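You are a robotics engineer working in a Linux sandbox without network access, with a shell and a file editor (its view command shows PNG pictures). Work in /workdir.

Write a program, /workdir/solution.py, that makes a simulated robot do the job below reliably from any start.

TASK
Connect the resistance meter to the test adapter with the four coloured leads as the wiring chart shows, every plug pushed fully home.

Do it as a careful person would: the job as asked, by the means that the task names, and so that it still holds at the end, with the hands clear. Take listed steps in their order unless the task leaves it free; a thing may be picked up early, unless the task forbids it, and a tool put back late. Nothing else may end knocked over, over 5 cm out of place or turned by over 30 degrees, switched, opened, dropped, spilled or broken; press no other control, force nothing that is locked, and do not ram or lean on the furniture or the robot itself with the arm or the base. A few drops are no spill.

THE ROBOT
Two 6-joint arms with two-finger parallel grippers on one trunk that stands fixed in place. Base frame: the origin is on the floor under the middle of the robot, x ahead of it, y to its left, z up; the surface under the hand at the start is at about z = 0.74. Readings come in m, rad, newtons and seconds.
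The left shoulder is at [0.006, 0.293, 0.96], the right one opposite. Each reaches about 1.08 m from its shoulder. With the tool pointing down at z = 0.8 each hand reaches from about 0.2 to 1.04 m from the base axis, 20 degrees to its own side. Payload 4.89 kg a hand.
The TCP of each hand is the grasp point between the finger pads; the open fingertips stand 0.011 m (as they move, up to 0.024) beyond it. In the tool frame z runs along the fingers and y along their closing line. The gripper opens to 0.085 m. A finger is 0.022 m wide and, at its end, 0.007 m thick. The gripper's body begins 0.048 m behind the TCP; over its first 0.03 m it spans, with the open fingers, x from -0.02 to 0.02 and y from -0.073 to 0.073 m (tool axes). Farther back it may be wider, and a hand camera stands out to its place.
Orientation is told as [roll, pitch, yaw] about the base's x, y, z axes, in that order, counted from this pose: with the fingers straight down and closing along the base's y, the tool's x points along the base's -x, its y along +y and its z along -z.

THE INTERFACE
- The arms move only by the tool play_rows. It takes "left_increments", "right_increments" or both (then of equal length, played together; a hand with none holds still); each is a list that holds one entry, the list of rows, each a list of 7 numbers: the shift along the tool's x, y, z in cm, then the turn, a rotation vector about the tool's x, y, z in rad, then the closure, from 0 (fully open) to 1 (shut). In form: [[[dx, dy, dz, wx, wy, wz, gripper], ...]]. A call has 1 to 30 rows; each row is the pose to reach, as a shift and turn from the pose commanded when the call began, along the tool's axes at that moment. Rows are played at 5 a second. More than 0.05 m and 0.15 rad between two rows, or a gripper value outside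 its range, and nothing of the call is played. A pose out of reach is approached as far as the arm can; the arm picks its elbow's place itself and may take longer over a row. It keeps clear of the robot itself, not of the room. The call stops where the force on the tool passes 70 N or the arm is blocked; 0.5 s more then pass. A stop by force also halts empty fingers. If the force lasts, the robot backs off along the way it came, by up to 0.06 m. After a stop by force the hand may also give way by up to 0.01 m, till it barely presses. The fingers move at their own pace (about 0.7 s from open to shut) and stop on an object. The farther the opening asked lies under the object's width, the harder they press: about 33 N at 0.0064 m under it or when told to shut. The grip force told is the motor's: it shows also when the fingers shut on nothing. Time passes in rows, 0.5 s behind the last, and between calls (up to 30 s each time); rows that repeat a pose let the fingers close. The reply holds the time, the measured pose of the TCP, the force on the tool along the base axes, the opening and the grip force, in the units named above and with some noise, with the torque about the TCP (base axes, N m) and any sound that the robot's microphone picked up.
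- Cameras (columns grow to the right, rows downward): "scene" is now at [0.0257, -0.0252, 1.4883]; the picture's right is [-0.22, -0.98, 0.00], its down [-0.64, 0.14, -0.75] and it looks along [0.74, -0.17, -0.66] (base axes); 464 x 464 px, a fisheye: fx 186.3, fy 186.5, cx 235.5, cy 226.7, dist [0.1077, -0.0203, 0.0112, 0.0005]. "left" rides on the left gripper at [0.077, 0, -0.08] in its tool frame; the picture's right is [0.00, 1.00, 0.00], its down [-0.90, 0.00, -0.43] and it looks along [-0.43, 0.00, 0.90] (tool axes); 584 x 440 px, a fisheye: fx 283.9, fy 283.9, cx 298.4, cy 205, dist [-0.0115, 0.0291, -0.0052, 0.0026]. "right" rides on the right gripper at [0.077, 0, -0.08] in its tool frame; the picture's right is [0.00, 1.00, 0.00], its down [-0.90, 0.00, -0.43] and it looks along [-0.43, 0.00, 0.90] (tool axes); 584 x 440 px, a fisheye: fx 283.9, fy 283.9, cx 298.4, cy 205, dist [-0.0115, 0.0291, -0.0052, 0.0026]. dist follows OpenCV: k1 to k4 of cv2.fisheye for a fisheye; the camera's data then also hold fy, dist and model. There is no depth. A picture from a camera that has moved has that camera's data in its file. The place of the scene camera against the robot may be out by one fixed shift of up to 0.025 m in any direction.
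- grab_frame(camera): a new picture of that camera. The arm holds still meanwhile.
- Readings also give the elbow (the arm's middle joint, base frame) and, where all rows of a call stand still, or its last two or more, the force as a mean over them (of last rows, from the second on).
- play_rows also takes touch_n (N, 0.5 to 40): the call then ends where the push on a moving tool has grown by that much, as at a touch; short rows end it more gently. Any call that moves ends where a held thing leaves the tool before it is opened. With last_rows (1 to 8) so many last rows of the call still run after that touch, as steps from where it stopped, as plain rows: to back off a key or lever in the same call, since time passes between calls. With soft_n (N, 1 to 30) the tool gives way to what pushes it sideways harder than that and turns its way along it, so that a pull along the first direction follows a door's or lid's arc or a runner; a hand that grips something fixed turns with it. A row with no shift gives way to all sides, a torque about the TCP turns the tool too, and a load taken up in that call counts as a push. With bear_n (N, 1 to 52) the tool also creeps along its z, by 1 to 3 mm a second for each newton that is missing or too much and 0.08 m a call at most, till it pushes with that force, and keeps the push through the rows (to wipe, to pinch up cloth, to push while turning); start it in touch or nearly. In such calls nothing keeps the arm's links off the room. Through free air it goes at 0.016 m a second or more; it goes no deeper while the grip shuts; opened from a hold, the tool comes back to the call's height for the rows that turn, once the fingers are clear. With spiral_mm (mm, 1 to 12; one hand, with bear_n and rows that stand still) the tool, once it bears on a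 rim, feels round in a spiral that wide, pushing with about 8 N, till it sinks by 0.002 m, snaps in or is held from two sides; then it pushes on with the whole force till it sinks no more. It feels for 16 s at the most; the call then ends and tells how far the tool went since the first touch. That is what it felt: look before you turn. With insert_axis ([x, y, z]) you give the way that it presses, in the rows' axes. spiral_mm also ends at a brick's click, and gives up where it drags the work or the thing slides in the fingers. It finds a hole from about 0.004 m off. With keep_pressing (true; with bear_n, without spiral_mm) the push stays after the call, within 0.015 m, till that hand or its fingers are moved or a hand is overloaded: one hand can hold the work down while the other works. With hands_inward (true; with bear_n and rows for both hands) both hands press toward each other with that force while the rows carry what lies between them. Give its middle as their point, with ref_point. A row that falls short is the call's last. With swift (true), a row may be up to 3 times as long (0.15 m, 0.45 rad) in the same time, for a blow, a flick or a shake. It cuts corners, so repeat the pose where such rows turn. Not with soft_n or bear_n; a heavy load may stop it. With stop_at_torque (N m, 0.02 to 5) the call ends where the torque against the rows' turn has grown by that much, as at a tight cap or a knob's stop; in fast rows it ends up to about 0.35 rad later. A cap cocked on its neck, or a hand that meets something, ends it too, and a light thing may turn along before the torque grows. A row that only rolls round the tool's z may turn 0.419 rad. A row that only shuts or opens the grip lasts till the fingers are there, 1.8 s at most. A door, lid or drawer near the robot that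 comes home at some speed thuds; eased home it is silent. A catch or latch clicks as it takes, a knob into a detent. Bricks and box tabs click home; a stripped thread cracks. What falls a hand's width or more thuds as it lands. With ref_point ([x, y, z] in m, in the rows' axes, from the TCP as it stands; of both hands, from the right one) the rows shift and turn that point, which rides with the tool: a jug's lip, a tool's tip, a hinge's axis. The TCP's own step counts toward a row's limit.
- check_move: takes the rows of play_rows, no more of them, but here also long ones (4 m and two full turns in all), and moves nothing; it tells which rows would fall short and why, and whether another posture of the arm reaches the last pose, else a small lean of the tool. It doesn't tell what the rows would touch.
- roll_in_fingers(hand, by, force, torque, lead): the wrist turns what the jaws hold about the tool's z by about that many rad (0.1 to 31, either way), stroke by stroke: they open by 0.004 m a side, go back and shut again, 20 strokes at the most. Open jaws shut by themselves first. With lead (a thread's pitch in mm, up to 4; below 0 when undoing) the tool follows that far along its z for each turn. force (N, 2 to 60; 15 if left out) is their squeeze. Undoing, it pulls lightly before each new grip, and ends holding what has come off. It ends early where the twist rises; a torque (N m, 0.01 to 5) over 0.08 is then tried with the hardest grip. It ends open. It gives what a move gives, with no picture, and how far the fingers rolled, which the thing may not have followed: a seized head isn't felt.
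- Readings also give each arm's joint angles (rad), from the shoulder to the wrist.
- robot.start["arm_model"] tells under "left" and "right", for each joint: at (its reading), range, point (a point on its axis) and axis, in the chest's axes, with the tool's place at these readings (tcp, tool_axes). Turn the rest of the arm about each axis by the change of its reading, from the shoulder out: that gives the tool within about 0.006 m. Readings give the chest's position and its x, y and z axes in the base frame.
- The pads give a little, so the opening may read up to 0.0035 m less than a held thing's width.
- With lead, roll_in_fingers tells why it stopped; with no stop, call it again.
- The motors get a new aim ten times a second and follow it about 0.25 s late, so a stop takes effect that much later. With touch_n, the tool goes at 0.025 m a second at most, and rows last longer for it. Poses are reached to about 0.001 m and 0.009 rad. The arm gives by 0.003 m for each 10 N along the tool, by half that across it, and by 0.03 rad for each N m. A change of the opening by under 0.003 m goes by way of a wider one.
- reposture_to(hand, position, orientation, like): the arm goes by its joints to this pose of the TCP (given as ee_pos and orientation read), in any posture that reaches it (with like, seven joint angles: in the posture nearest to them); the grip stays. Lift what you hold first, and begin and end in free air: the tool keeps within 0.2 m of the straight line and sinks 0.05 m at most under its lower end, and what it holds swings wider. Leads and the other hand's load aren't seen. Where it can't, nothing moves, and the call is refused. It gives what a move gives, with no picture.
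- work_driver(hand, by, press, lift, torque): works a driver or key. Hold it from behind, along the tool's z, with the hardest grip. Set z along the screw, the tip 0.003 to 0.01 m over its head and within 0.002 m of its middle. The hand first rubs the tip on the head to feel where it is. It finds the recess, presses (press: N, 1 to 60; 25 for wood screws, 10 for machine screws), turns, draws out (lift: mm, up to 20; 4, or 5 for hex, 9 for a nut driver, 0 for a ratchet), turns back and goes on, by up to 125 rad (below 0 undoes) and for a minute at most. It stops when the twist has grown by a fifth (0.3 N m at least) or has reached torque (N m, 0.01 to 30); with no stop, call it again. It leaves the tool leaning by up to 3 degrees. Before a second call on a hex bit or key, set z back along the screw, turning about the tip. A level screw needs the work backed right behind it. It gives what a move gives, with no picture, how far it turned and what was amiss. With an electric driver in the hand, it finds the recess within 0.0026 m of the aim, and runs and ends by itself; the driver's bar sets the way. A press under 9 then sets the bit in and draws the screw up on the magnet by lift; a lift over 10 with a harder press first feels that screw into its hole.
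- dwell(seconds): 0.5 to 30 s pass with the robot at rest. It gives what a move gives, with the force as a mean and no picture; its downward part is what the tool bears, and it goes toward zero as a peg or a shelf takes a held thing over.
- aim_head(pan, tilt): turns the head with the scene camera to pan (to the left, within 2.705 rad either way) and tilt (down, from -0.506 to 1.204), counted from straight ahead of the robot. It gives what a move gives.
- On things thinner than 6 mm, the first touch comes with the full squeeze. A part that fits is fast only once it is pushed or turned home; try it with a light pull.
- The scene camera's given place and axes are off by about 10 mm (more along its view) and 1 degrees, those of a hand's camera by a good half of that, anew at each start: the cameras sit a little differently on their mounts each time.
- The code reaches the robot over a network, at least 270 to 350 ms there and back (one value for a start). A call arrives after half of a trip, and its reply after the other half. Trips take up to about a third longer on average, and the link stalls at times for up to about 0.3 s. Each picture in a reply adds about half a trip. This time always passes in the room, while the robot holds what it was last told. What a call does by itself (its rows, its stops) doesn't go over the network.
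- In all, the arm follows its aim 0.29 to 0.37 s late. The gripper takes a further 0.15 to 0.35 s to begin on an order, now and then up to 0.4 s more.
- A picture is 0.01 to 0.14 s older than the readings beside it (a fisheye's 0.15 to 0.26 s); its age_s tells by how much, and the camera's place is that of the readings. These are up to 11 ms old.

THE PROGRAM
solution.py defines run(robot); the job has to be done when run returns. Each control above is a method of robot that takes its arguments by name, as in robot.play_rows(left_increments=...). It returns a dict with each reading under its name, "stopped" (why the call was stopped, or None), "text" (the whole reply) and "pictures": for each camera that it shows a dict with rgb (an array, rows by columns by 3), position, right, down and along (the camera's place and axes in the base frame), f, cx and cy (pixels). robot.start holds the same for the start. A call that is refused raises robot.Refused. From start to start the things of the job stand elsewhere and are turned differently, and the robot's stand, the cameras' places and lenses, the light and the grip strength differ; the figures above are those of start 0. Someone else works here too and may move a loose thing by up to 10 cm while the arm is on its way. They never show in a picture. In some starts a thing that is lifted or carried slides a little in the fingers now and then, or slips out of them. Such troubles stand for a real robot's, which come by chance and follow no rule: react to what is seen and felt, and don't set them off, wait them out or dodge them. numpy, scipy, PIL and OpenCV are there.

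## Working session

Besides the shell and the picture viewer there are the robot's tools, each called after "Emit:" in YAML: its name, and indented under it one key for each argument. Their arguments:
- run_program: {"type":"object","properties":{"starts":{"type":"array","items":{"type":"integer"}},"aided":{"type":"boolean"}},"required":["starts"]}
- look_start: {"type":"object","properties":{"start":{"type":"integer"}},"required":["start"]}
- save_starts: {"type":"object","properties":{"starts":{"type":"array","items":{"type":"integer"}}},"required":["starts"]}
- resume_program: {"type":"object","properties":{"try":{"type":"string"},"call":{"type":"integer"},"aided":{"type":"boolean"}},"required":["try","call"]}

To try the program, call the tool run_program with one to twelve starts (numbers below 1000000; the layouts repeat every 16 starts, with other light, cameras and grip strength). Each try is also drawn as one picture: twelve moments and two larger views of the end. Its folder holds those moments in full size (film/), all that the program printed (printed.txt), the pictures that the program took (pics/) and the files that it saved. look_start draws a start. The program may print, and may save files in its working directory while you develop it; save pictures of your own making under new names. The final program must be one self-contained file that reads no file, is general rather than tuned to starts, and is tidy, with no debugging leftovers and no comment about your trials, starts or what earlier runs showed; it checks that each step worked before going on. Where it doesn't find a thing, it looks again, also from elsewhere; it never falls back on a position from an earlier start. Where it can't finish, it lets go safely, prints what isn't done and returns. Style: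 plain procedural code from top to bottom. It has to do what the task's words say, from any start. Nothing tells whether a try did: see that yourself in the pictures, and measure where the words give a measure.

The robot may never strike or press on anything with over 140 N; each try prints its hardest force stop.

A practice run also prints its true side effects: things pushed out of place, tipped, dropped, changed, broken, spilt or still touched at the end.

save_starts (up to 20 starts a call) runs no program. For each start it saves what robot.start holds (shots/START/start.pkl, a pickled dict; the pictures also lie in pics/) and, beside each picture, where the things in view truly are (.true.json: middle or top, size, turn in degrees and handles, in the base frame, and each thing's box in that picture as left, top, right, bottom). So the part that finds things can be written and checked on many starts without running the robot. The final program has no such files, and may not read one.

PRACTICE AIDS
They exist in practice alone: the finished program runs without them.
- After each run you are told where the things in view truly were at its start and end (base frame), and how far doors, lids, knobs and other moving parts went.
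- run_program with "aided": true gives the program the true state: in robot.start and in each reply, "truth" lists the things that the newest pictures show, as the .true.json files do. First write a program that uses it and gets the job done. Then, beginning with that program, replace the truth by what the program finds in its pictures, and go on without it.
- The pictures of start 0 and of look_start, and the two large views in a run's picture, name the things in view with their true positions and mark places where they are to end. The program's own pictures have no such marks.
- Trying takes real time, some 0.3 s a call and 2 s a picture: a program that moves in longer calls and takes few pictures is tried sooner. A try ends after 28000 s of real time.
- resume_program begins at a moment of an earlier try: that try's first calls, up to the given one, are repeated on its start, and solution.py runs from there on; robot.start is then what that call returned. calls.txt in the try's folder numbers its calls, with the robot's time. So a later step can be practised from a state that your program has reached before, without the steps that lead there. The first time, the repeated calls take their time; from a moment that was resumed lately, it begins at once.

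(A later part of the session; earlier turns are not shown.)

```bash
cd /workdir; mkdir -p src; cat > src/10_head.py <<'E'
"""Connects a resistance meter to its test adapter with four banana leads, as the wiring chart shows.

The hand cameras are calibrated on the sockets, and the wiring is read from the chart. A plug lies
flat and has to go in upright, so the right hand grips it leaning 45 degrees one way and inserts it
leaning 45 degrees the other way. A plug that can't be gripped so is first laid on a free spot.
"""
from types import SimpleNamespace

import cv2
import numpy as np
from scipy.optimize import least_squares, minimize
from scipy.spatial.transform import Rotation

COLOURS = ("red", "yellow", "green", "black")
SOCKET_NAMES = ("FORCE HI", "SENSE HI", "SENSE LO", "FORCE LO", "A", "B", "C", "D")
UP = np.array([0.0, 0.0, 1.0])

# Sizes of the equipment, in metres.
PLUG_WIDTH, PLUG_LENGTH, PIN_LENGTH = 0.014, 0.034, 0.018
CABLE_LENGTH = 0.46
SOCKET_PITCH, RING_RADIUS = 0.044, 0.0087
BOX_FRONT, BOX_BACK, BOX_HALF_WIDTH = 0.030, 0.110, 0.095
METER_HEIGHT, ADAPTER_HEIGHT = 0.056, 0.046

# The robot.
TOOL_DOWN = np.diag([-1.0, 1.0, -1.0])
CAMERA_AT = np.array([0.077, 0.0, -0.08])
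CAMERA_AXES = np.array([[0.0, 1.0, 0.0], [-0.9031, 0.0, -0.4295], [-0.4295, 0.0, 0.9031]]).T
FULL_GAP, FINGER_REACH, FINGER_HALF_WIDTH = 0.085, 0.024, 0.011
NOMINAL_TABLE = 0.74


class Trouble(Exception):
    """A step didn't work out."""


# ---------------------------------------------------------------- geometry

def unit(v):
    return np.asarray(v, float) / np.linalg.norm(v)


def heading(angle):
    return np.array([np.cos(angle), np.sin(angle), 0.0])


def turn(rotation_vector):
    return Rotation.from_rotvec(rotation_vector).as_matrix()


def turn_between(first, second):
    """The rotation vector from one orientation to another, in the first one's axes."""
    return Rotation.from_matrix(first.T @ second).as_rotvec()


def tool_axes(roll=0.0, pitch=0.0, yaw=0.0):
    return Rotation.from_euler("xyz", [roll, pitch, yaw]).as_matrix() @ TOOL_DOWN


# ---------------------------------------------------------------- cameras

def make_view(picture, mount):
    """A hand camera's picture with the tool's pose and the camera's pose on the calibrated mount."""
    given = np.column_stack([picture["right"], picture["down"], picture["along"]])
    axes = Rotation.from_matrix(given @ CAMERA_AXES.T).as_matrix()
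    view = SimpleNamespace(rgb=np.asarray(picture["rgb"], np.float32), dist=np.asarray(picture["dist"]),
                           focal=np.array([picture["f"], picture["fy"]]),
                           centre=np.array([picture["cx"], picture["cy"]]),
                           tcp=np.asarray(picture["position"]) - axes @ CAMERA_AT, tool=axes)
    set_mount(view, mount)
    return view


def set_mount(view, mount):
    view.eye = view.tcp + view.tool @ (CAMERA_AT + mount[:3])
    view.axes = view.tool @ turn(mount[3:]) @ CAMERA_AXES


def project(view, points):
    q = (np.asarray(points) - view.eye) @ view.axes
    radius = np.hypot(q[..., 0], q[..., 1])
    angle = np.arctan2(radius, q[..., 2])
    bent = angle * np.polyval([*view.dist[::-1], 1.0], angle ** 2)
    return view.centre + view.focal * q[..., :2] * (bent / np.maximum(radius, 1e-9))[..., None]


def sight_lines(view, pixels):
    xy = (np.asarray(pixels, float) - view.centre) / view.focal
    bent = np.maximum(np.linalg.norm(xy, axis=-1, keepdims=True), 1e-9)
    angle = bent
    for _ in range(12):
        angle = bent / np.polyval([*view.dist[::-1], 1.0], angle ** 2)
    return np.concatenate([xy / bent * np.sin(angle), np.cos(angle)], axis=-1) @ view.axes.T


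def on_level(view, pixels, height):
    """Where the pixels' lines of sight meet a level plane."""
    lines = sight_lines(view, pixels)
    return view.eye + lines * ((height - view.eye[2]) / lines[..., 2:])


def sample(image, pixels):
    """The image's values at the pixels, 0 outside it."""
    pixels = np.asarray(pixels, np.float32)
    grid = pixels if pixels.ndim == 3 else pixels.reshape(1, -1, 2)
    values = cv2.remap(image, grid[..., 0], grid[..., 1], cv2.INTER_LINEAR)
    return values.reshape(pixels.shape[:-1] + image.shape[2:])


def level_grid(centre, half_x, half_y, step):
    """Points of a level rectangle: x grows with the row, y with the column."""
    xs = np.arange(-round(half_x / step), round(half_x / step) + 1) * step
    ys = np.arange(-round(half_y / step), round(half_y / step) + 1) * step
    x, y = np.meshgrid(xs, ys, indexing="ij")
    return np.asarray(centre) + np.stack([x, y, np.zeros_like(x)], axis=-1)


def peaks(score, least, spacing):
    """(row, column) of the local maxima above a least score, the best first."""
    top = cv2.dilate(score, np.ones((spacing, spacing), np.uint8))
    rows, columns = np.nonzero((score >= top) & (score > least))
    order = np.argsort(-score[rows, columns])
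    return list(zip(rows[order], columns[order]))


E
cat > src/30_sockets.py <<'E'
# ---------------------------------------------------------------- sockets and calibration

def ring_match(view, grid, step):
    """How well a socket's ring fits at each grid point: toward 1 if bright, toward -1 if dark."""
    half = int(np.ceil((RING_RADIUS + 0.0028) / step))
    radius = np.hypot(*np.mgrid[-half:half + 1, -half:half + 1]) * step
    ring = np.clip((RING_RADIUS - radius) / 0.0016 + 0.5, 0, 1).astype(np.float32)
    used = ((radius > 0.0046) & (radius <= RING_RADIUS + 0.0028)).astype(np.float32)
    ring = (ring - (ring * used).sum() / used.sum()) * used
    green = sample(view.rgb[..., 1], project(view, grid))
    mean = cv2.filter2D(green, -1, used / used.sum())
    spread = np.maximum(cv2.filter2D(green ** 2, -1, used / used.sum()) - mean ** 2, 0) + 25.0
    return cv2.filter2D(green, -1, ring) / np.sqrt(spread * used.sum() * (ring ** 2).sum())


def best_row(score, grid):
    """The best row of four evenly spaced rings, from left to right, or None."""
    step = grid[1, 0, 0] - grid[0, 0, 0]
    spots = [np.array(spot, float) for spot in peaks(score, 0.6, 9)[:25]]
    near = cv2.dilate(score, np.ones((3, 3), np.uint8))
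    best, found = 0.65, None
    for first in spots:
        for second in spots:
            for apart in (1, 2, 3):
                pitch = (second - first) / apart
                if pitch[1] >= 0 or abs(np.linalg.norm(pitch) * step / SOCKET_PITCH - 1) > 0.12:
                    continue
                for before in range(4 - apart):
                    row = first + np.outer(np.arange(4) - before, pitch)
                    fit = sample(near, row[:, ::-1]).mean()
                    if fit > best:
                        best, found = fit, row
    return None if found is None else grid[0, 0] + np.column_stack([found * step, np.zeros(4)])


def find_sockets(view):
    """Rough places of the meter's four sockets and the adapter's four, or None."""
    rows = []
    for height, sign in ((METER_HEIGHT, -1), (ADAPTER_HEIGHT, 1)):
        middle = on_level(view, view.centre - [0, 60], NOMINAL_TABLE + height)
        grid = level_grid(middle, 0.16, 0.36, 0.001)
        rows.append(best_row(sign * ring_match(view, grid, 0.001), grid))
    if rows[0] is None or rows[1] is None:
        return None
    red, green, _ = sample(view.rgb, project(view, rows[0] + [0.0062, 0, 0])).T
    redness = red / (green + 10)
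    if redness[:2].sum() < redness[2:].sum():
        rows[0] = rows[0][::-1]
    return np.vstack(rows)


def ring_pixels(view, sockets, search):
    """{socket: pixel} for the rings that show clearly within the search distance of their places."""
    step, found = 0.0004, {}
    margin = int(0.012 / step) + 1
    for index, socket in enumerate(sockets):
        line = unit(socket - view.eye)
        if line @ view.axes[:, 2] < np.cos(0.85) or line[2] > -0.4:
            continue
        grid = level_grid(socket, search + margin * step, search + margin * step, step)
        score = ring_match(view, grid, step)[margin:-margin, margin:-margin] * (1 if index >= 4 else -1)
        row, column = np.unravel_index(score.argmax(), score.shape)
        if score[row, column] < 0.88 or min(row, column) == 0 or max(row, column) == len(score) - 1:
            continue
        shift = [(low - high) / (2 * (low + high - 2 * middle)) for low, middle, high in
                 (score[row - 1:row + 2, column], score[row, column - 1:column + 2])]
        found[index] = project(view, grid[row + margin, column + margin] + np.append(shift, 0) * step)
    return found


def row_points(row):
    """The four sockets of a box, from (x, y, z, direction, pitch) of their row."""
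    return row[:3] + np.outer(np.arange(4) - 1.5, heading(row[3]) * row[4])


def calibrate(views, sockets, sockets_known):
    """The camera's mount and the sockets' places that fit all views, and the misfit in pixels."""
    mount = np.zeros(6)
    for search in (0.016, 0.004):
        seen = [ring_pixels(view, sockets, search) for view in views]
        if sum(len(rings) >= 2 for rings in seen) < (2 if sockets_known else 4):
            return mount, sockets, np.inf
        rows = [[*four.mean(0), np.arctan2(*(four[3] - four[0])[1::-1]), SOCKET_PITCH]
                for four in (sockets[:4], sockets[4:])]

        def places(x):
            return sockets if sockets_known else np.vstack([row_points(x[6:11]), row_points(x[11:16])])

        def misfit(x):
            errors = [x[:3] / 0.03, x[3:6] / 0.05]
            for view, rings in zip(views, seen):
                set_mount(view, x[:6])
                errors += [project(view, places(x)[index]) - pixel for index, pixel in rings.items()]
            return np.concatenate(errors)

        start = mount if sockets_known else np.concatenate([mount, *rows])
        fit = least_squares(misfit, start, loss="soft_l1", f_scale=0.4, x_scale="jac")
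        errors = misfit(fit.x)[6:]
        mount, sockets = fit.x[:6], places(fit.x)
    return mount, sockets, np.percentile(np.abs(errors), 80)


E
cat > dev/lib.py <<'E'
import glob,pickle,json,os,sys,time
def load_src():
    g={}
    exec(compile(''.join(open(f).read() for f in sorted(glob.glob('/workdir/src/*.py'))),'sol','exec'),g); return g
globals().update(load_src())
def L(path): return pickle.load(open(path,'rb'))
def loadpic(png):
    d=json.load(open(png[:-4]+'.json')); d['rgb']=cv2.imread(png)[:,:,::-1].copy(); return d
E
cat > tmp/t3.py <<'E'
exec(open('dev/lib.py').read())
np.set_printoptions(precision=2,suppress=True,linewidth=200)
out={}
for s in (0,3,6,9,10,15):
    D=f'runs/005_start{s}/'
    V=lambda n:make_view(L(D+n+'.pkl'),np.zeros(6))
    t=time.time()
    so=find_sockets(V('sm')); print('start',s,so[[0,3,4,7]].ravel()*1000)
    for names in (['sm','c0','c1','c2','c3','c4','c5'],['sm','c0','c1','c2','c3'],['sm','c0','c1','c3']):
        vs=[V(n) for n in names]
        m,s2,e=calibrate(vs,so,False)
        print('  ',m*1000,s2[[0,3,4,7]].ravel()*1000,round(e,3),[len(ring_pixels(v,s2,0.004)) for v in vs])
        if len(names)==7: mr,sr=m,s2
    vs=[V(n) for n in ('l0','l1','l2')]
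    m,_,e=calibrate(vs,sr,True); print('   left',m*1000,e,[len(ring_pixels(v,sr,0.004)) for v in vs],time.time()-t)
    out[s]=dict(right=mr,left=m,sockets=sr)
pickle.dump(out,open('tmp/cal005.pkl','wb'))
E
python3 tmp/t3.py
```

```text
start 0 [ 811.13  -48.5   796.    814.13 -180.5   796.    813.52 -279.49  786.    813.52 -412.49  786.  ]
   [ 5.89  0.59  1.81 -0.28  3.89  2.26] [ 804.98  -48.99  795.13  805.03 -180.98  795.13  805.04 -278.88  785.47  805.22 -410.68  785.47] 0.189 [8, 5, 6, 4, 4, 8, 8]
   [ 5.97  0.35  2.   -0.88  3.54  2.47] [ 805.05  -49.23  795.09  804.99 -181.12  795.09  804.91 -279.07  785.45  805.03 -410.75  785.45] 0.13 [8, 5, 6, 4, 4]
   [ 6.12  0.36  2.2  -1.03  3.06  2.88] [ 805.03  -49.34  795.15  804.92 -181.26  795.15  804.9  -279.06  785.34  804.96 -410.68  785.34] 0.125 [8, 5, 6, 4]
   left [ 5.63  1.05 -5.71  3.85 -4.82 -3.04] 0.32635247768155873 [5, 5, 5] 3.7376108169555664
start 3 [ 809.11  -92.75  796.    807.61 -227.75  796.    805.99 -327.73  786.    805.99 -462.73  786.  ]
   [-1.43 -3.36  6.4   0.18  2.44 -6.79] [ 805.15  -98.93  795.75  805.02 -230.82  795.75  805.03 -328.79  785.43  804.98 -460.79  785.43] 0.226 [8, 5, 7, 4, 4, 7, 8]
   [-1.09 -3.62  6.85 -0.31  1.27 -6.33] [ 805.29  -99.12  795.42  805.03 -230.91  795.42  804.91 -328.93  785.21  804.74 -460.8   785.21] 0.131 [8, 5, 7, 4, 4]
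   [-1.02 -3.21  7.37  1.06  0.93 -7.69] [ 805.1   -99.04  794.86  805.05 -230.83  794.86  804.98 -328.73  784.99  805.06 -460.56  784.99] 0.125 [8, 5, 7, 4]
   left [ -3.25  -4.7  -11.84 -13.82  10.87  -8.41] 0.23403446181038134 [4, 5, 4] 3.404311180114746
start 6 [ 811.   -114.17  796.    810.   -246.17  796.    808.89 -345.18  786.    807.39 -480.18  786.  ]
   [  1.37   7.15   2.23 -15.1    4.44 -18.27] [ 805.15  -98.87  795.66  805.4  -230.92  795.66  805.47 -329.04  785.79  805.67 -461.12  785.79] 0.241 [8, 6, 7, 4, 4, 7, 8]
   [  1.38   6.56   2.55 -17.25   4.53 -17.88] [ 805.33  -99.08  795.48  805.45 -230.99  795.48  805.2  -329.22  785.89  805.29 -460.79  785.89] 0.274 [8, 6, 7, 4, 4]
   [  1.91   7.33   4.16 -14.9    2.83 -20.  ] [ 804.91  -99.17  794.34  805.26 -230.97  794.34  805.23 -328.73  785.16  805.71 -460.08  785.16] 0.136 [8, 6, 7, 4]
   left [-11.77  -1.06   7.55  -8.11   6.75   3.34] 0.29332525874312143 [4, 4, 4] 3.5560457706451416
start 9 [ 800.85 -101.78  796.    799.85 -229.78  796.    800.25 -323.78  786.    800.25 -452.78  786.  ]
   [ 2.7  -2.56 -8.86  0.69 -7.34 -2.3 ] [ 804.72  -99.    795.52  804.9  -230.92  795.52  805.06 -328.96  785.51  805.18 -460.91  785.51] 0.172 [8, 6, 7, 4, 4, 7, 8]
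   [ 2.71 -2.75 -8.54 -0.11 -7.2  -2.31] [ 804.72  -99.05  795.3   804.92 -230.89  795.3   804.94 -329.02  785.41  805.05 -460.71  785.41] 0.148 [8, 6, 7, 4, 4]
   [ 2.97 -2.14 -7.6   1.74 -8.13 -3.86] [ 804.46  -99.09  794.54  804.85 -230.84  794.54  805.   -328.7   784.97  805.41 -460.3   784.97] 0.074 [8, 6, 7, 4]
   left [ 2.21 -0.76 -0.15  0.75 -7.23 -2.18] 0.23342095767958995 [4, 4, 4] 3.6464955806732178
start 10 [ 804.3  -101.24  796.    804.3  -233.24  796.    803.68 -331.24  786.    806.68 -466.24  786.  ]
   [  2.07  -0.52   3.29 -10.3   -8.17   0.91] [ 804.38  -99.59  795.71  804.42 -231.15  795.71  804.67 -329.13  785.53  804.62 -460.55  785.53] 0.259 [7, 5, 6, 4, 4, 6, 7]
   [ 1.98 -0.57  3.33 -9.84 -7.89  1.22] [ 804.5   -99.59  795.6   804.49 -231.15  795.6   804.56 -329.25  785.56  804.46 -460.63  785.56] 0.231 [7, 5, 6, 4, 4]
   [ 2.41 -0.07  4.49 -8.4  -9.36  0.27] [ 804.25  -99.76  794.83  804.38 -231.19  794.83  804.53 -328.89  785.03  804.65 -460.17  785.03] 0.156 [7, 5, 6, 4]
   left [ 2.62  0.19  6.05  0.17 -6.3   8.91] 0.5706865264132035 [4, 4, 4] 3.1116578578948975
start 15 [ 799.73  -98.62  796.    802.73 -230.62  796.    803.1  -327.62  786.    804.6  -458.12  786.  ]
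   [ 1.83 -0.12 -0.55 -1.17 -7.3   7.96] [ 804.25  -99.19  794.99  804.45 -231.19  794.99  804.64 -329.19  784.92  804.85 -461.38  784.92] 0.161 [8, 5, 7, 4, 4, 7, 8]
   [ 2.32 -0.27  0.05 -1.82 -8.68  7.95] [ 804.26  -99.41  794.59  804.34 -231.21  794.59  804.57 -329.22  784.48  804.77 -461.31  784.48] 0.167 [8, 5, 7, 4, 4]
   [ 2.15 -0.32 -0.08 -1.87 -8.29  7.44] [ 804.26  -99.12  794.55  804.43 -231.2   794.55  804.62 -329.24  784.61  804.88 -461.32  784.61] 0.101 [8, 5, 7, 4]
   left [ -1.31  -4.13  -4.2    0.55 -12.38   8.73] 0.24524806112509623 [4, 5, 4] 3.74430513381958
```

```bash
cd /workdir; sed -i 's/METER_HEIGHT, ADAPTER_HEIGHT = 0.056, 0.046/METER_HEIGHT, ADAPTER_HEIGHT = 0.055, 0.045/' src/10_head.py
cat > src/20_colour.py <<'E'
# ---------------------------------------------------------------- colours

def ramp(values, low, high):
    return np.clip((values - low) / (high - low), 0, 1)


def clear_of_hand(view):
    """1 where the picture shows the room ahead of the fingertips, 0 on the hand and the lens's rim."""
    height, width = view.rgb.shape[:2]
    row, column = np.mgrid[:height, :width]
    tips = view.tcp + view.tool @ [-0.004, 0.0, FINGER_REACH + 0.022]
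    inside = np.hypot(column - view.centre[0], row - view.centre[1]) < 1.02 * view.focal[0]
    return (inside & (row < project(view, tips)[1])).astype(np.float32)


def bench_grey(view):
    """The colour of the grey bench, which fills most of the picture."""
    pixels = view.rgb[clear_of_hand(view) > 0]
    level = pixels.sum(axis=1)
    low, high = np.percentile(level, [50, 90])
    return np.median(pixels[(level >= low) & (level <= high)], axis=0)


def colour_maps(view, grey):
    """For each lead colour, how much each pixel has of it, from 0 to 1."""
    rgb = cv2.GaussianBlur(view.rgb, (0, 0), 0.6) / grey.astype(np.float32)
    hue, _, value = cv2.split(cv2.cvtColor(rgb, cv2.COLOR_RGB2HSV))
    vivid = (value - rgb.min(axis=2)) / (value + 0.06)

    def hued(middle, spread, low, high):
        off = np.abs((hue - middle + 180) % 360 - 180)
        return ramp(off, spread + 6, spread) * ramp(vivid, low, high)

    return {"red": hued(-2, 14, 0.15, 0.55), "yellow": hued(48, 12, 0.18, 0.60),
            "green": hued(135, 28, 0.12, 0.48), "black": ramp(value, 0.74, 0.42) * ramp(vivid, 0.40, 0.27)}


E
cat > tmp/t4.py <<'E'
exec(open('dev/lib.py').read())
cal=L('tmp/cal005.pkl'); np.set_printoptions(precision=2,suppress=True,linewidth=200)
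ims=[]
for s in (0,3,6,9,10,15):
    D=f'runs/005_start{s}/'; row=[]
    for n,h in (('sl','left'),('sr','right'),('ch','right')):
        p=L(D+n+'.pkl'); v=make_view(p,cal[s][h]); g=bench_grey(v); m=colour_maps(v,g)
        if n!='ch':
          for t in p['truth']:
            if 'plug' in t['name']:
                uv=project(v,np.array(t['centre'])+[0.004,0,0.004]); 
                if 20<uv[0]<560 and 0<uv[1]<250: print(s,n,t['name'],g,sample(v.rgb,uv[None])[0]/g)
        o=np.stack([m['red']+m['yellow'],m['green']+m['yellow'],m['black']],-1).clip(0,1)*255*clear_of_hand(v)[...,None]
        row.append(np.vstack([v.rgb[:290],o[:290]]).astype(np.uint8))
    ims.append(np.hstack(row))
cv2.imwrite('tmp/a.png',np.vstack([ims[1],ims[2],ims[5]])[:,:,::-1])
E
python3 tmp/t4.py | awk 'NR%2==0'
```

```text
0 sl yellow plug [142. 142. 138.] [1.15 0.96 0.22]
0 sl black plug [142. 142. 138.] [0.24 0.24 0.25]
0 sr red plug [115. 117. 117.] [1.   0.28 0.27]
0 sr green plug [115. 117. 117.] [0.32 0.8  0.44]
3 sl yellow plug [149. 149. 149.] [1.11 0.91 0.23]
3 sl black plug [149. 149. 149.] [0.24 0.24 0.26]
3 sr red plug [110. 112. 114.] [1.01 0.3  0.29]
3 sr green plug [110. 112. 114.] [0.3  0.77 0.43]
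6 sl yellow plug [151. 131. 111.] [1.14 0.96 0.22]
6 sl black plug [151. 131. 111.] [0.23 0.23 0.23]
6 sr red plug [119. 112.  99.] [0.99 0.28 0.24]
6 sr green plug [119. 112.  99.] [0.31 0.76 0.41]
9 sl yellow plug [128. 137. 136.] [1.14 0.94 0.21]
9 sl black plug [128. 137. 136.] [0.25 0.24 0.27]
9 sr red plug [119. 120. 116.] [1.01 0.28 0.26]
9 sr green plug [119. 120. 116.] [0.3  0.75 0.41]
10 sl yellow plug [126. 118. 109.] [1.14 0.95 0.22]
10 sl black plug [126. 118. 109.] [0.23 0.22 0.24]
10 sr red plug [131. 133. 129.] [1.01 0.32 0.31]
10 sr green plug [131. 133. 129.] [0.34 0.82 0.46]
15 sl yellow plug [147. 148. 147.] [1.11 0.93 0.21]
15 sl black plug [147. 148. 147.] [0.23 0.23 0.26]
15 sr red plug [153. 152. 148.] [0.99 0.3  0.28]
15 sr green plug [153. 152. 148.] [0.34 0.81 0.45]
```

View /workdir/tmp/a.png

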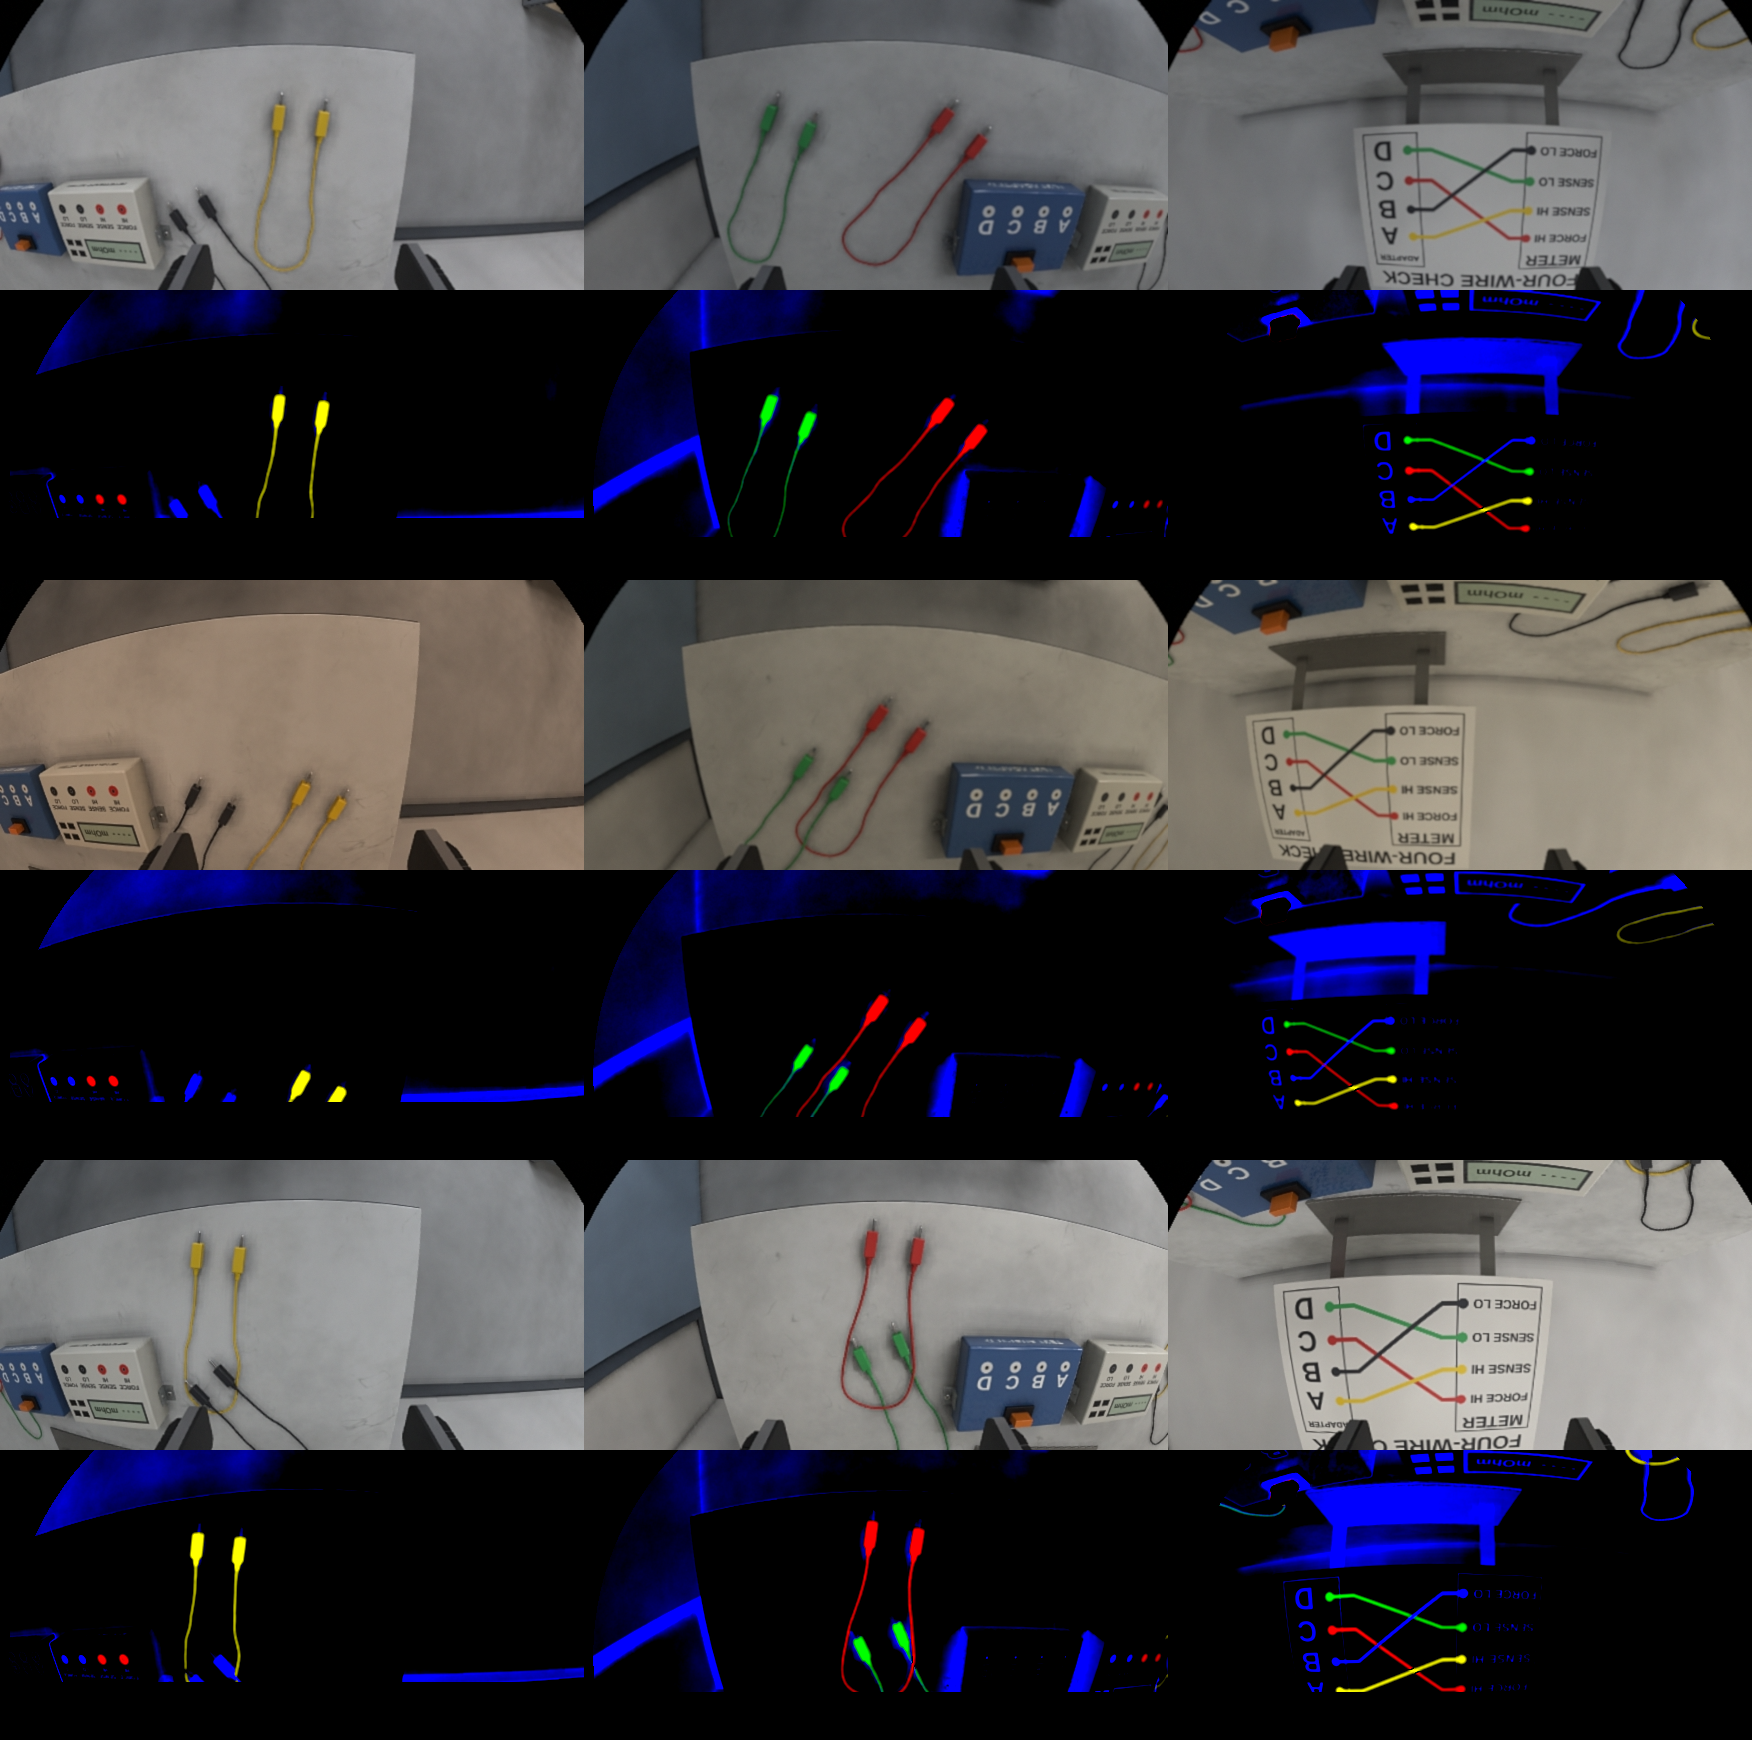

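```bash
cd /workdir; sed -i 's/ramp(value, 0.74, 0.42)/ramp(value, 0.58, 0.34)/; s/\[-0.004, 0.0, FINGER_REACH + 0.022\]/[FINGER_HALF_WIDTH, 0.0, FINGER_REACH + 0.001]/' src/20_colour.py
cat > src/35_chart.py <<'E'
# ---------------------------------------------------------------- the chart

def read_chart(view, middle):
    """{colour: (meter socket, adapter socket)} and the chart's x, or None; middle is about its place."""
    step = 0.0012
    across, down = np.meshgrid(np.arange(-0.45, 0.45, step), np.arange(-0.17, 0.17, step))
    wall = middle + np.stack([np.zeros_like(across), -across, -down], axis=-1)
    pixels = project(view, wall)
    maps = {colour: sample(values * view.clear, pixels) for colour, values in view.maps.items()}
    ends = []
    for colour in COLOURS[:3]:
        thick = cv2.GaussianBlur(maps[colour], (0, 0), 0.004 / step)
        spots = np.argwhere(thick > 0.5)
        if len(spots) < 20 or np.ptp(spots[:, 1]) * step < 0.1:
            return None
        ends.append([spots[np.abs(spots[:, 1] - edge) * step < 0.016].mean(axis=0)
                     for edge in (spots[:, 1].min(), spots[:, 1].max())])
    ends = np.array(ends)
    dark = cv2.GaussianBlur(maps["black"], (0, 0), 0.003 / step)
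    columns, pitches = [], []
    for dots in (ends[:, 0], ends[:, 1]):
        order = np.argsort(dots[:, 0])
        fits = []
        for black_row in range(4):
            rows = np.zeros(3, int)
            rows[order] = np.delete(np.arange(4), black_row)
            pitch, top = np.polyfit(rows, dots, 1)
            if np.abs(top + np.outer(rows, pitch) - dots).max() < 0.12 * pitch[0]:
                fits.append((sample(dark, (top + black_row * pitch)[None, ::-1])[0], [*rows, black_row], pitch[0]))
        if not fits or max(fits)[0] < 0.4:
            return None
        columns.append(max(fits)[1])
        pitches.append(max(fits)[2] * step)
    wiring = {colour: (int(left), 4 + int(right)) for colour, left, right in zip(COLOURS, *columns)}
    return wiring, view.eye[0] + (middle[0] - view.eye[0]) * CHART_ROW_PITCH / np.mean(pitches)


E
sed -i 's/^METER_HEIGHT, ADAPTER_HEIGHT = 0.055, 0.045/&\nCHART_ROW_PITCH = 0.048/' src/10_head.py
cat > src/40_plugs.py <<'E'
# ---------------------------------------------------------------- plugs in pictures

BODY_CORNERS = np.array([[a, s, n] for a in (-1, 1) for s in (-1, 1) for n in (-1, 1)]) * [
    PLUG_LENGTH / 2, PLUG_WIDTH / 2, PLUG_WIDTH / 2]
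SLEEVE_ENDS = np.array([[-PLUG_LENGTH / 2, 0, 0], [-PLUG_LENGTH / 2 - 0.010, 0, 0]])
PIN_TIP = np.array([PLUG_LENGTH / 2 + PIN_LENGTH, 0, 0])


def make_plug(colour, centre, axes):
    """A plug by the middle of its body and its axes: toward the pin's tip, sideways, and the third."""
    return SimpleNamespace(colour=colour, centre=np.array(centre, float), axes=axes, misfit=0.0)


def lying_axes(angle):
    return np.column_stack([heading(angle), heading(angle + np.pi / 2), UP])


def depth_inside(view, centre, axes, pixels):
    """How many pixels each pixel lies inside the outline of a plug's body and cable sleeve."""
    corners = project(view, centre + BODY_CORNERS @ axes.T)
    hull = corners[cv2.convexHull(corners.astype(np.float32), returnPoints=False)[:, 0]]
    edges = np.roll(hull, -1, axis=0) - hull
    inward = edges[:, ::-1] * [-1, 1] / np.maximum(np.linalg.norm(edges, axis=1, keepdims=True), 1e-9)
    body = (pixels @ inward.T - (hull * inward).sum(axis=1)).min(axis=1)
    root, end = project(view, centre + SLEEVE_ENDS @ axes.T)
    share = np.clip((pixels - root) @ (end - root) / max((end - root) @ (end - root), 1e-9), 0, 1)
    radius = (0.0036 - 0.0016 * share) * view.focal[0] / np.linalg.norm(centre - view.eye)
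    return np.maximum(body, radius - np.linalg.norm(pixels - root - np.outer(share, end - root), axis=1))


def fit_plug(views, plug, free):
    """The plug moved to fit its colour in the views; free picks from x, y, z and the three turns."""
    for margin in (0.009, 0.004):
        patches = []
        for view in views:
            scale = view.focal[0] / np.linalg.norm(plug.centre - view.eye)
            half, stride = int(0.045 * scale), 1 + (scale > 1900)
            pixels = np.round(project(view, plug.centre)) + np.mgrid[-half:half:stride, -half:half:stride].reshape(2, -1).T
            pixels = pixels[depth_inside(view, plug.centre, plug.axes, pixels) > -margin * scale]
            shown = sample(view.clear, pixels) > 0.5
            if shown.mean() < 0.85:
                plug = make_plug(plug.colour, plug.centre, plug.axes)
                plug.misfit = np.inf
                return plug
            pixels = pixels[shown]
            area = PLUG_LENGTH * PLUG_WIDTH * (scale / stride) ** 2
            patches.append((view, pixels, sample(view.maps[plug.colour], pixels), area))

        def moved(x):
            change = np.zeros(7)
            change[free] = x
            return plug.centre + change[:3] * 0.001, turn(change[3:6] * 0.05) @ plug.axes, change[6]

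        def misfit(x):
            centre, axes, _ = moved(x)
            return np.concatenate([(ramp(depth_inside(view, centre, axes, pixels) + 0.2, -1.2, 1.2) - seen) / np.sqrt(area)
                                   for view, pixels, seen, area in patches])

        fit = least_squares(lambda x: misfit(x - 1), np.ones(len(free)), diff_step=0.02, max_nfev=25, ftol=1e-3)
        plug = make_plug(plug.colour, *moved(fit.x - 1)[:2])
        plug.misfit = 2 * fit.cost / len(views)
    return plug


def spot_plugs(view, colour, height):
    """Plugs of one colour that seem to lie on a level, the best fit first."""
    step = 0.001
    grid = level_grid(on_level(view, view.centre - [0, 80], height + 0.009), 0.22, 0.36, step)
    blobs = (sample(view.maps[colour] * view.clear, project(view, grid)) > 0.5).astype(np.uint8)
    blobs = cv2.morphologyEx(blobs, cv2.MORPH_CLOSE, np.ones((3, 3), np.uint8))
    blobs = cv2.morphologyEx(blobs, cv2.MORPH_OPEN, cv2.getStructuringElement(cv2.MORPH_ELLIPSE, (11, 11)))
    count, labels = cv2.connectedComponents(blobs)
    found = []
    for label in range(1, count):
        points = grid[labels == label][:, :2]
        if not 250 < len(points) < 2200:
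            continue
        long, short = np.linalg.svd(points - points.mean(axis=0), full_matrices=False)[2]
        angle = np.arctan2(long[1], long[0])
        for shift in [0 * long] if len(points) < 1100 else [0 * long, short * 0.008, -short * 0.008, long * 0.016, -long * 0.016]:
            centre = np.append(points.mean(axis=0) + shift, height + PLUG_WIDTH / 2)
            fits = [fit_plug([view], make_plug(colour, centre, lying_axes(angle + half)), [0, 1, 5]) for half in (0, np.pi)]
            found.append(min(fits, key=lambda plug: plug.misfit))
    plugs = []
    for plug in sorted(found, key=lambda plug: plug.misfit):
        if plug.misfit < 0.45 and all(np.linalg.norm(plug.centre - other.centre) > 0.012 for other in plugs):
            plugs.append(plug)
    return plugs


E
cat >> dev/lib.py <<'E'
def full(v,grey=None):
    v.clear=clear_of_hand(v); v.maps=colour_maps(v,bench_grey(v) if grey is None else grey); return v
E
cat > tmp/t5.py <<'E'
exec(open('dev/lib.py').read())
cal=L('tmp/cal005.pkl'); np.set_printoptions(precision=1,suppress=True,linewidth=200)
for s in (0,3,6,9,10,15):
    D=f'runs/005_start{s}/'
    p=L(D+'ch.pkl'); v=full(make_view(p,cal[s]['right']))
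    print(s,read_chart(v,np.array([1.11,-0.25,0.98])),[t['centre'] for t in p['truth'] if 'chart' in t['name']])
    for n,h in (('sl','left'),('sr','right')):
        p=L(D+n+'.pkl'); v=full(make_view(p,cal[s][h])); t0=time.time()
        for c in COLOURS:
            for pl in spot_plugs(v,c,0.74):
                T=[t for t in p['truth'] if t['name']==c+' plug']
                cc=pl.centre+0.0045*pl.axes[:,0]
                if not T: print('   ?',c,cc*1000,pl.misfit); continue
                t=min(T,key=lambda t:np.linalg.norm(t['centre']-cc))
                print('   ',n,c,(cc-t['centre'])*1000,round((np.degrees(np.arctan2(pl.axes[1,0],pl.axes[0,0]))-t['yaw']+90+180)%360-180,1),round(pl.misfit,3))
        print('   time',round(time.time()-t0,1))
E
python3 tmp/t5.py
```

```text
0 ({'red': (0, 6), 'yellow': (1, 4), 'green': (2, 7), 'black': (3, 5)}, np.float64(1.1073646184620516)) [[1.119, -0.169, 0.945]]
    sl red [118.4 421.2   0. ] -46.3 0.272
    sl yellow [-0.2  0.4  0. ] 1.1 0.041
    sl yellow [-1.1  0.1  0. ] 0.3 0.081
    sl black [-0.3  0.2  0. ] 1.2 0.124
    sl black [ 1.1 -1.5  0. ] -0.4 0.137
   time 0.6
    sr red [ 1.4 -0.2  0. ] -0.3 0.046
    sr red [1.4 0.1 0. ] -0.2 0.05
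    sr green [ 1.2 -0.6  0. ] 0.2 0.055
    sr green [ 1.1 -0.6  0. ] -0.8 0.078
    sr black [  96.5 -418.1    0. ] -147.4 0.302
    sr black [ 137.1 -420.9    0. ] -151.8 0.326
    sr black [ 116.5 -419.3    0. ] -147.4 0.38
   time 0.7
3 ({'red': (0, 6), 'yellow': (1, 4), 'green': (2, 7), 'black': (3, 5)}, np.float64(1.1209159466631153)) [[1.134, -0.177, 0.945]]
    sl red [113.  336.4   0. ] 11.2 0.289
    sl yellow [-1.2 -0.5  0. ] 0.4 0.042
    sl yellow [-1.5 -0.1  0. ] -0.0 0.052
    sl black [-1.5  0.5  0. ] -0.6 0.167
   time 0.4
    sr red [0.1 0.8 0. ] -1.1 0.093
    sr red [ 0.5 -0.1  0. ] -1.3 0.127
    sr green [ 0.4 -0.3  0. ] -0.6 0.096
    sr green [-0.3 -0.3  0. ] -0.7 0.138
    sr black [   6.2 -461.2    0. ] -32.8 0.245
    sr black [   6.9 -219.3    0. ] 160.9 0.259
    sr black [ -16.  -460.3    0. ] 152.6 0.28
    sr black [-109.2 -865.2    0. ] -107.6 0.416
    sr black [-105.5 -882.7    0. ] -93.0 0.441
   time 1.3
6 ({'red': (0, 6), 'yellow': (1, 4), 'green': (2, 7), 'black': (3, 5)}, np.float64(1.1180996916442798)) [[1.134, -0.386, 0.945]]
    sl yellow [ 8.4 -5.   0. ] -177.7 0.088
   time 0.5
    sr red [-0.2  0.2  0. ] -0.3 0.049
    sr red [-0.1  0.8  0. ] -0.8 0.086
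    sr green [ 1.2 -0.5  0. ] -0.3 0.08
    sr green [ 0.9 -0.5  0. ] 0.8 0.11
    sr black [   1.3 -499.6    0. ] -151.1 0.252
    sr black [   8.4 -499.3    0. ] 26.5 0.262
    sr black [-101.7 -904.4    0. ] -33.9 0.419
   time 0.8
9 None [[1.112, -0.221, 0.945]]
    sl yellow [ 2.2 -1.3  0. ] 0.0 0.043
    sl yellow [ 2.4 -0.8  0. ] 0.2 0.046
    sl black [ 1.3 -1.6  0. ] -1.4 0.155
    sl black [ 1.9 -1.2  0. ] -0.8 0.186
   time 0.4
    sr red [ 0.6 -0.4  0. ] 0.1 0.07
    sr red [-0.1 -0.4  0. ] -0.4 0.096
    sr green [-0.1 -0.6  0. ] -0.0 0.086
    sr green [-0.1 -0.3  0. ] 0.2 0.095
    sr black [   6.6 -271.6    0. ] -20.0 0.265
    sr black [ -16.  -509.4    0. ] 155.9 0.274
    sr black [  -3.7 -509.1    0. ] -24.9 0.294
    sr black [  -5.3 -272.2    0. ] 163.4 0.359
   time 1.0
10 ({'red': (0, 6), 'yellow': (1, 4), 'green': (2, 7), 'black': (3, 5)}, np.float64(1.1156095415189637)) []
    sl yellow [ 1.8 -0.2  0. ] -0.1 0.05
    sl yellow [ 1.7 -0.9  0. ] -0.3 0.056
    sl black [ 2.1 -1.8  0. ] -1.2 0.082
    sl black [ 2.  -1.9  0. ] -1.1 0.122
    sl black [ 46.1 290.8   0. ] -63.5 0.294
    sl black [ 46.2 303.1   0. ] -63.4 0.317
    sl black [ 46.6 307.4   0. ] 118.0 0.318
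   time 0.8
    sr red [0.8 1.1 0. ] 0.5 0.043
    sr red [0.7 0.7 0. ] -0.4 0.068
    sr green [-0.7 -0.4  0. ] 0.1 0.055
    sr green [0.1 0.4 0. ] -0.2 0.078
    sr black [  58.3 -257.3    0. ] 32.2 0.231
    sr black [  55.8 -499.3    0. ] 20.2 0.248
    sr black [  48.9 -499.4    0. ] -157.7 0.257
    sr black [  83.3 -256.6    0. ] -154.8 0.379
   time 1.1
15 None [[1.08, -0.286, 0.945]]
    sl red [171.9 408.5   0. ] -80.6 0.303
    sl yellow [ 0.1 -0.3  0. ] 0.1 0.075
    sl yellow [-0.5 -0.1  0. ] 0.1 0.094
    sl black [10.3  5.4  0. ] 173.3 0.249
   time 0.5
    sr red [-0.8 -0.7  0. ] 0.2 0.044
    sr red [-1.  -0.2  0. ] -0.5 0.066
    sr green [1.2 0.5 0. ] -0.8 0.059
    sr green [0.1 0.1 0. ] -0.3 0.095
    sr black [ -38.8 -485.9    0. ] 138.4 0.262
    sr black [ -29.  -485.4    0. ] -43.1 0.294
   time 0.7
```

```bash
cd /workdir; cat > tmp/t6.py <<'E'
exec(open('dev/lib.py').read())
cal=L('tmp/cal005.pkl'); ims=[]
for f,s,h,c in [('runs/003_start0/a8.pkl',0,'left',(0.75,0,0.747)),('runs/005_start3/sl.pkl',3,'left',(0.83,0,0.747)),('runs/005_start3/sm.pkl',3,'right',(0.83,-0.28,0.747)),('runs/005_start3/sr.pkl',3,'right',(0.83,-0.48,0.747)),('runs/005_start15/l0.pkl',15,'left',(0.85,0,0.747)),('runs/005_start6/c3.pkl',6,'right',(0.84,0,0.747))]:
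    v=full(make_view(L(f),cal[s][h])); g=bench_grey(v)
    px=project(v,level_grid(np.array(c),0.07,0.07,0.0005))
    val=sample((v.rgb/g).max(2).astype(np.float32),px)
    col=cv2.applyColorMap((val*255/0.8).clip(0,255).astype(np.uint8)//32*32+16,cv2.COLORMAP_JET)
    ims.append(np.vstack([sample(v.rgb,px)[:,:,::-1].astype(np.uint8),col,cv2.cvtColor((sample(v.maps['black'],px)*255).astype(np.uint8),8)]))
cv2.imwrite('tmp/a.png',np.hstack(ims))
E
python3 tmp/t6.py
```

```text
(no output)
```

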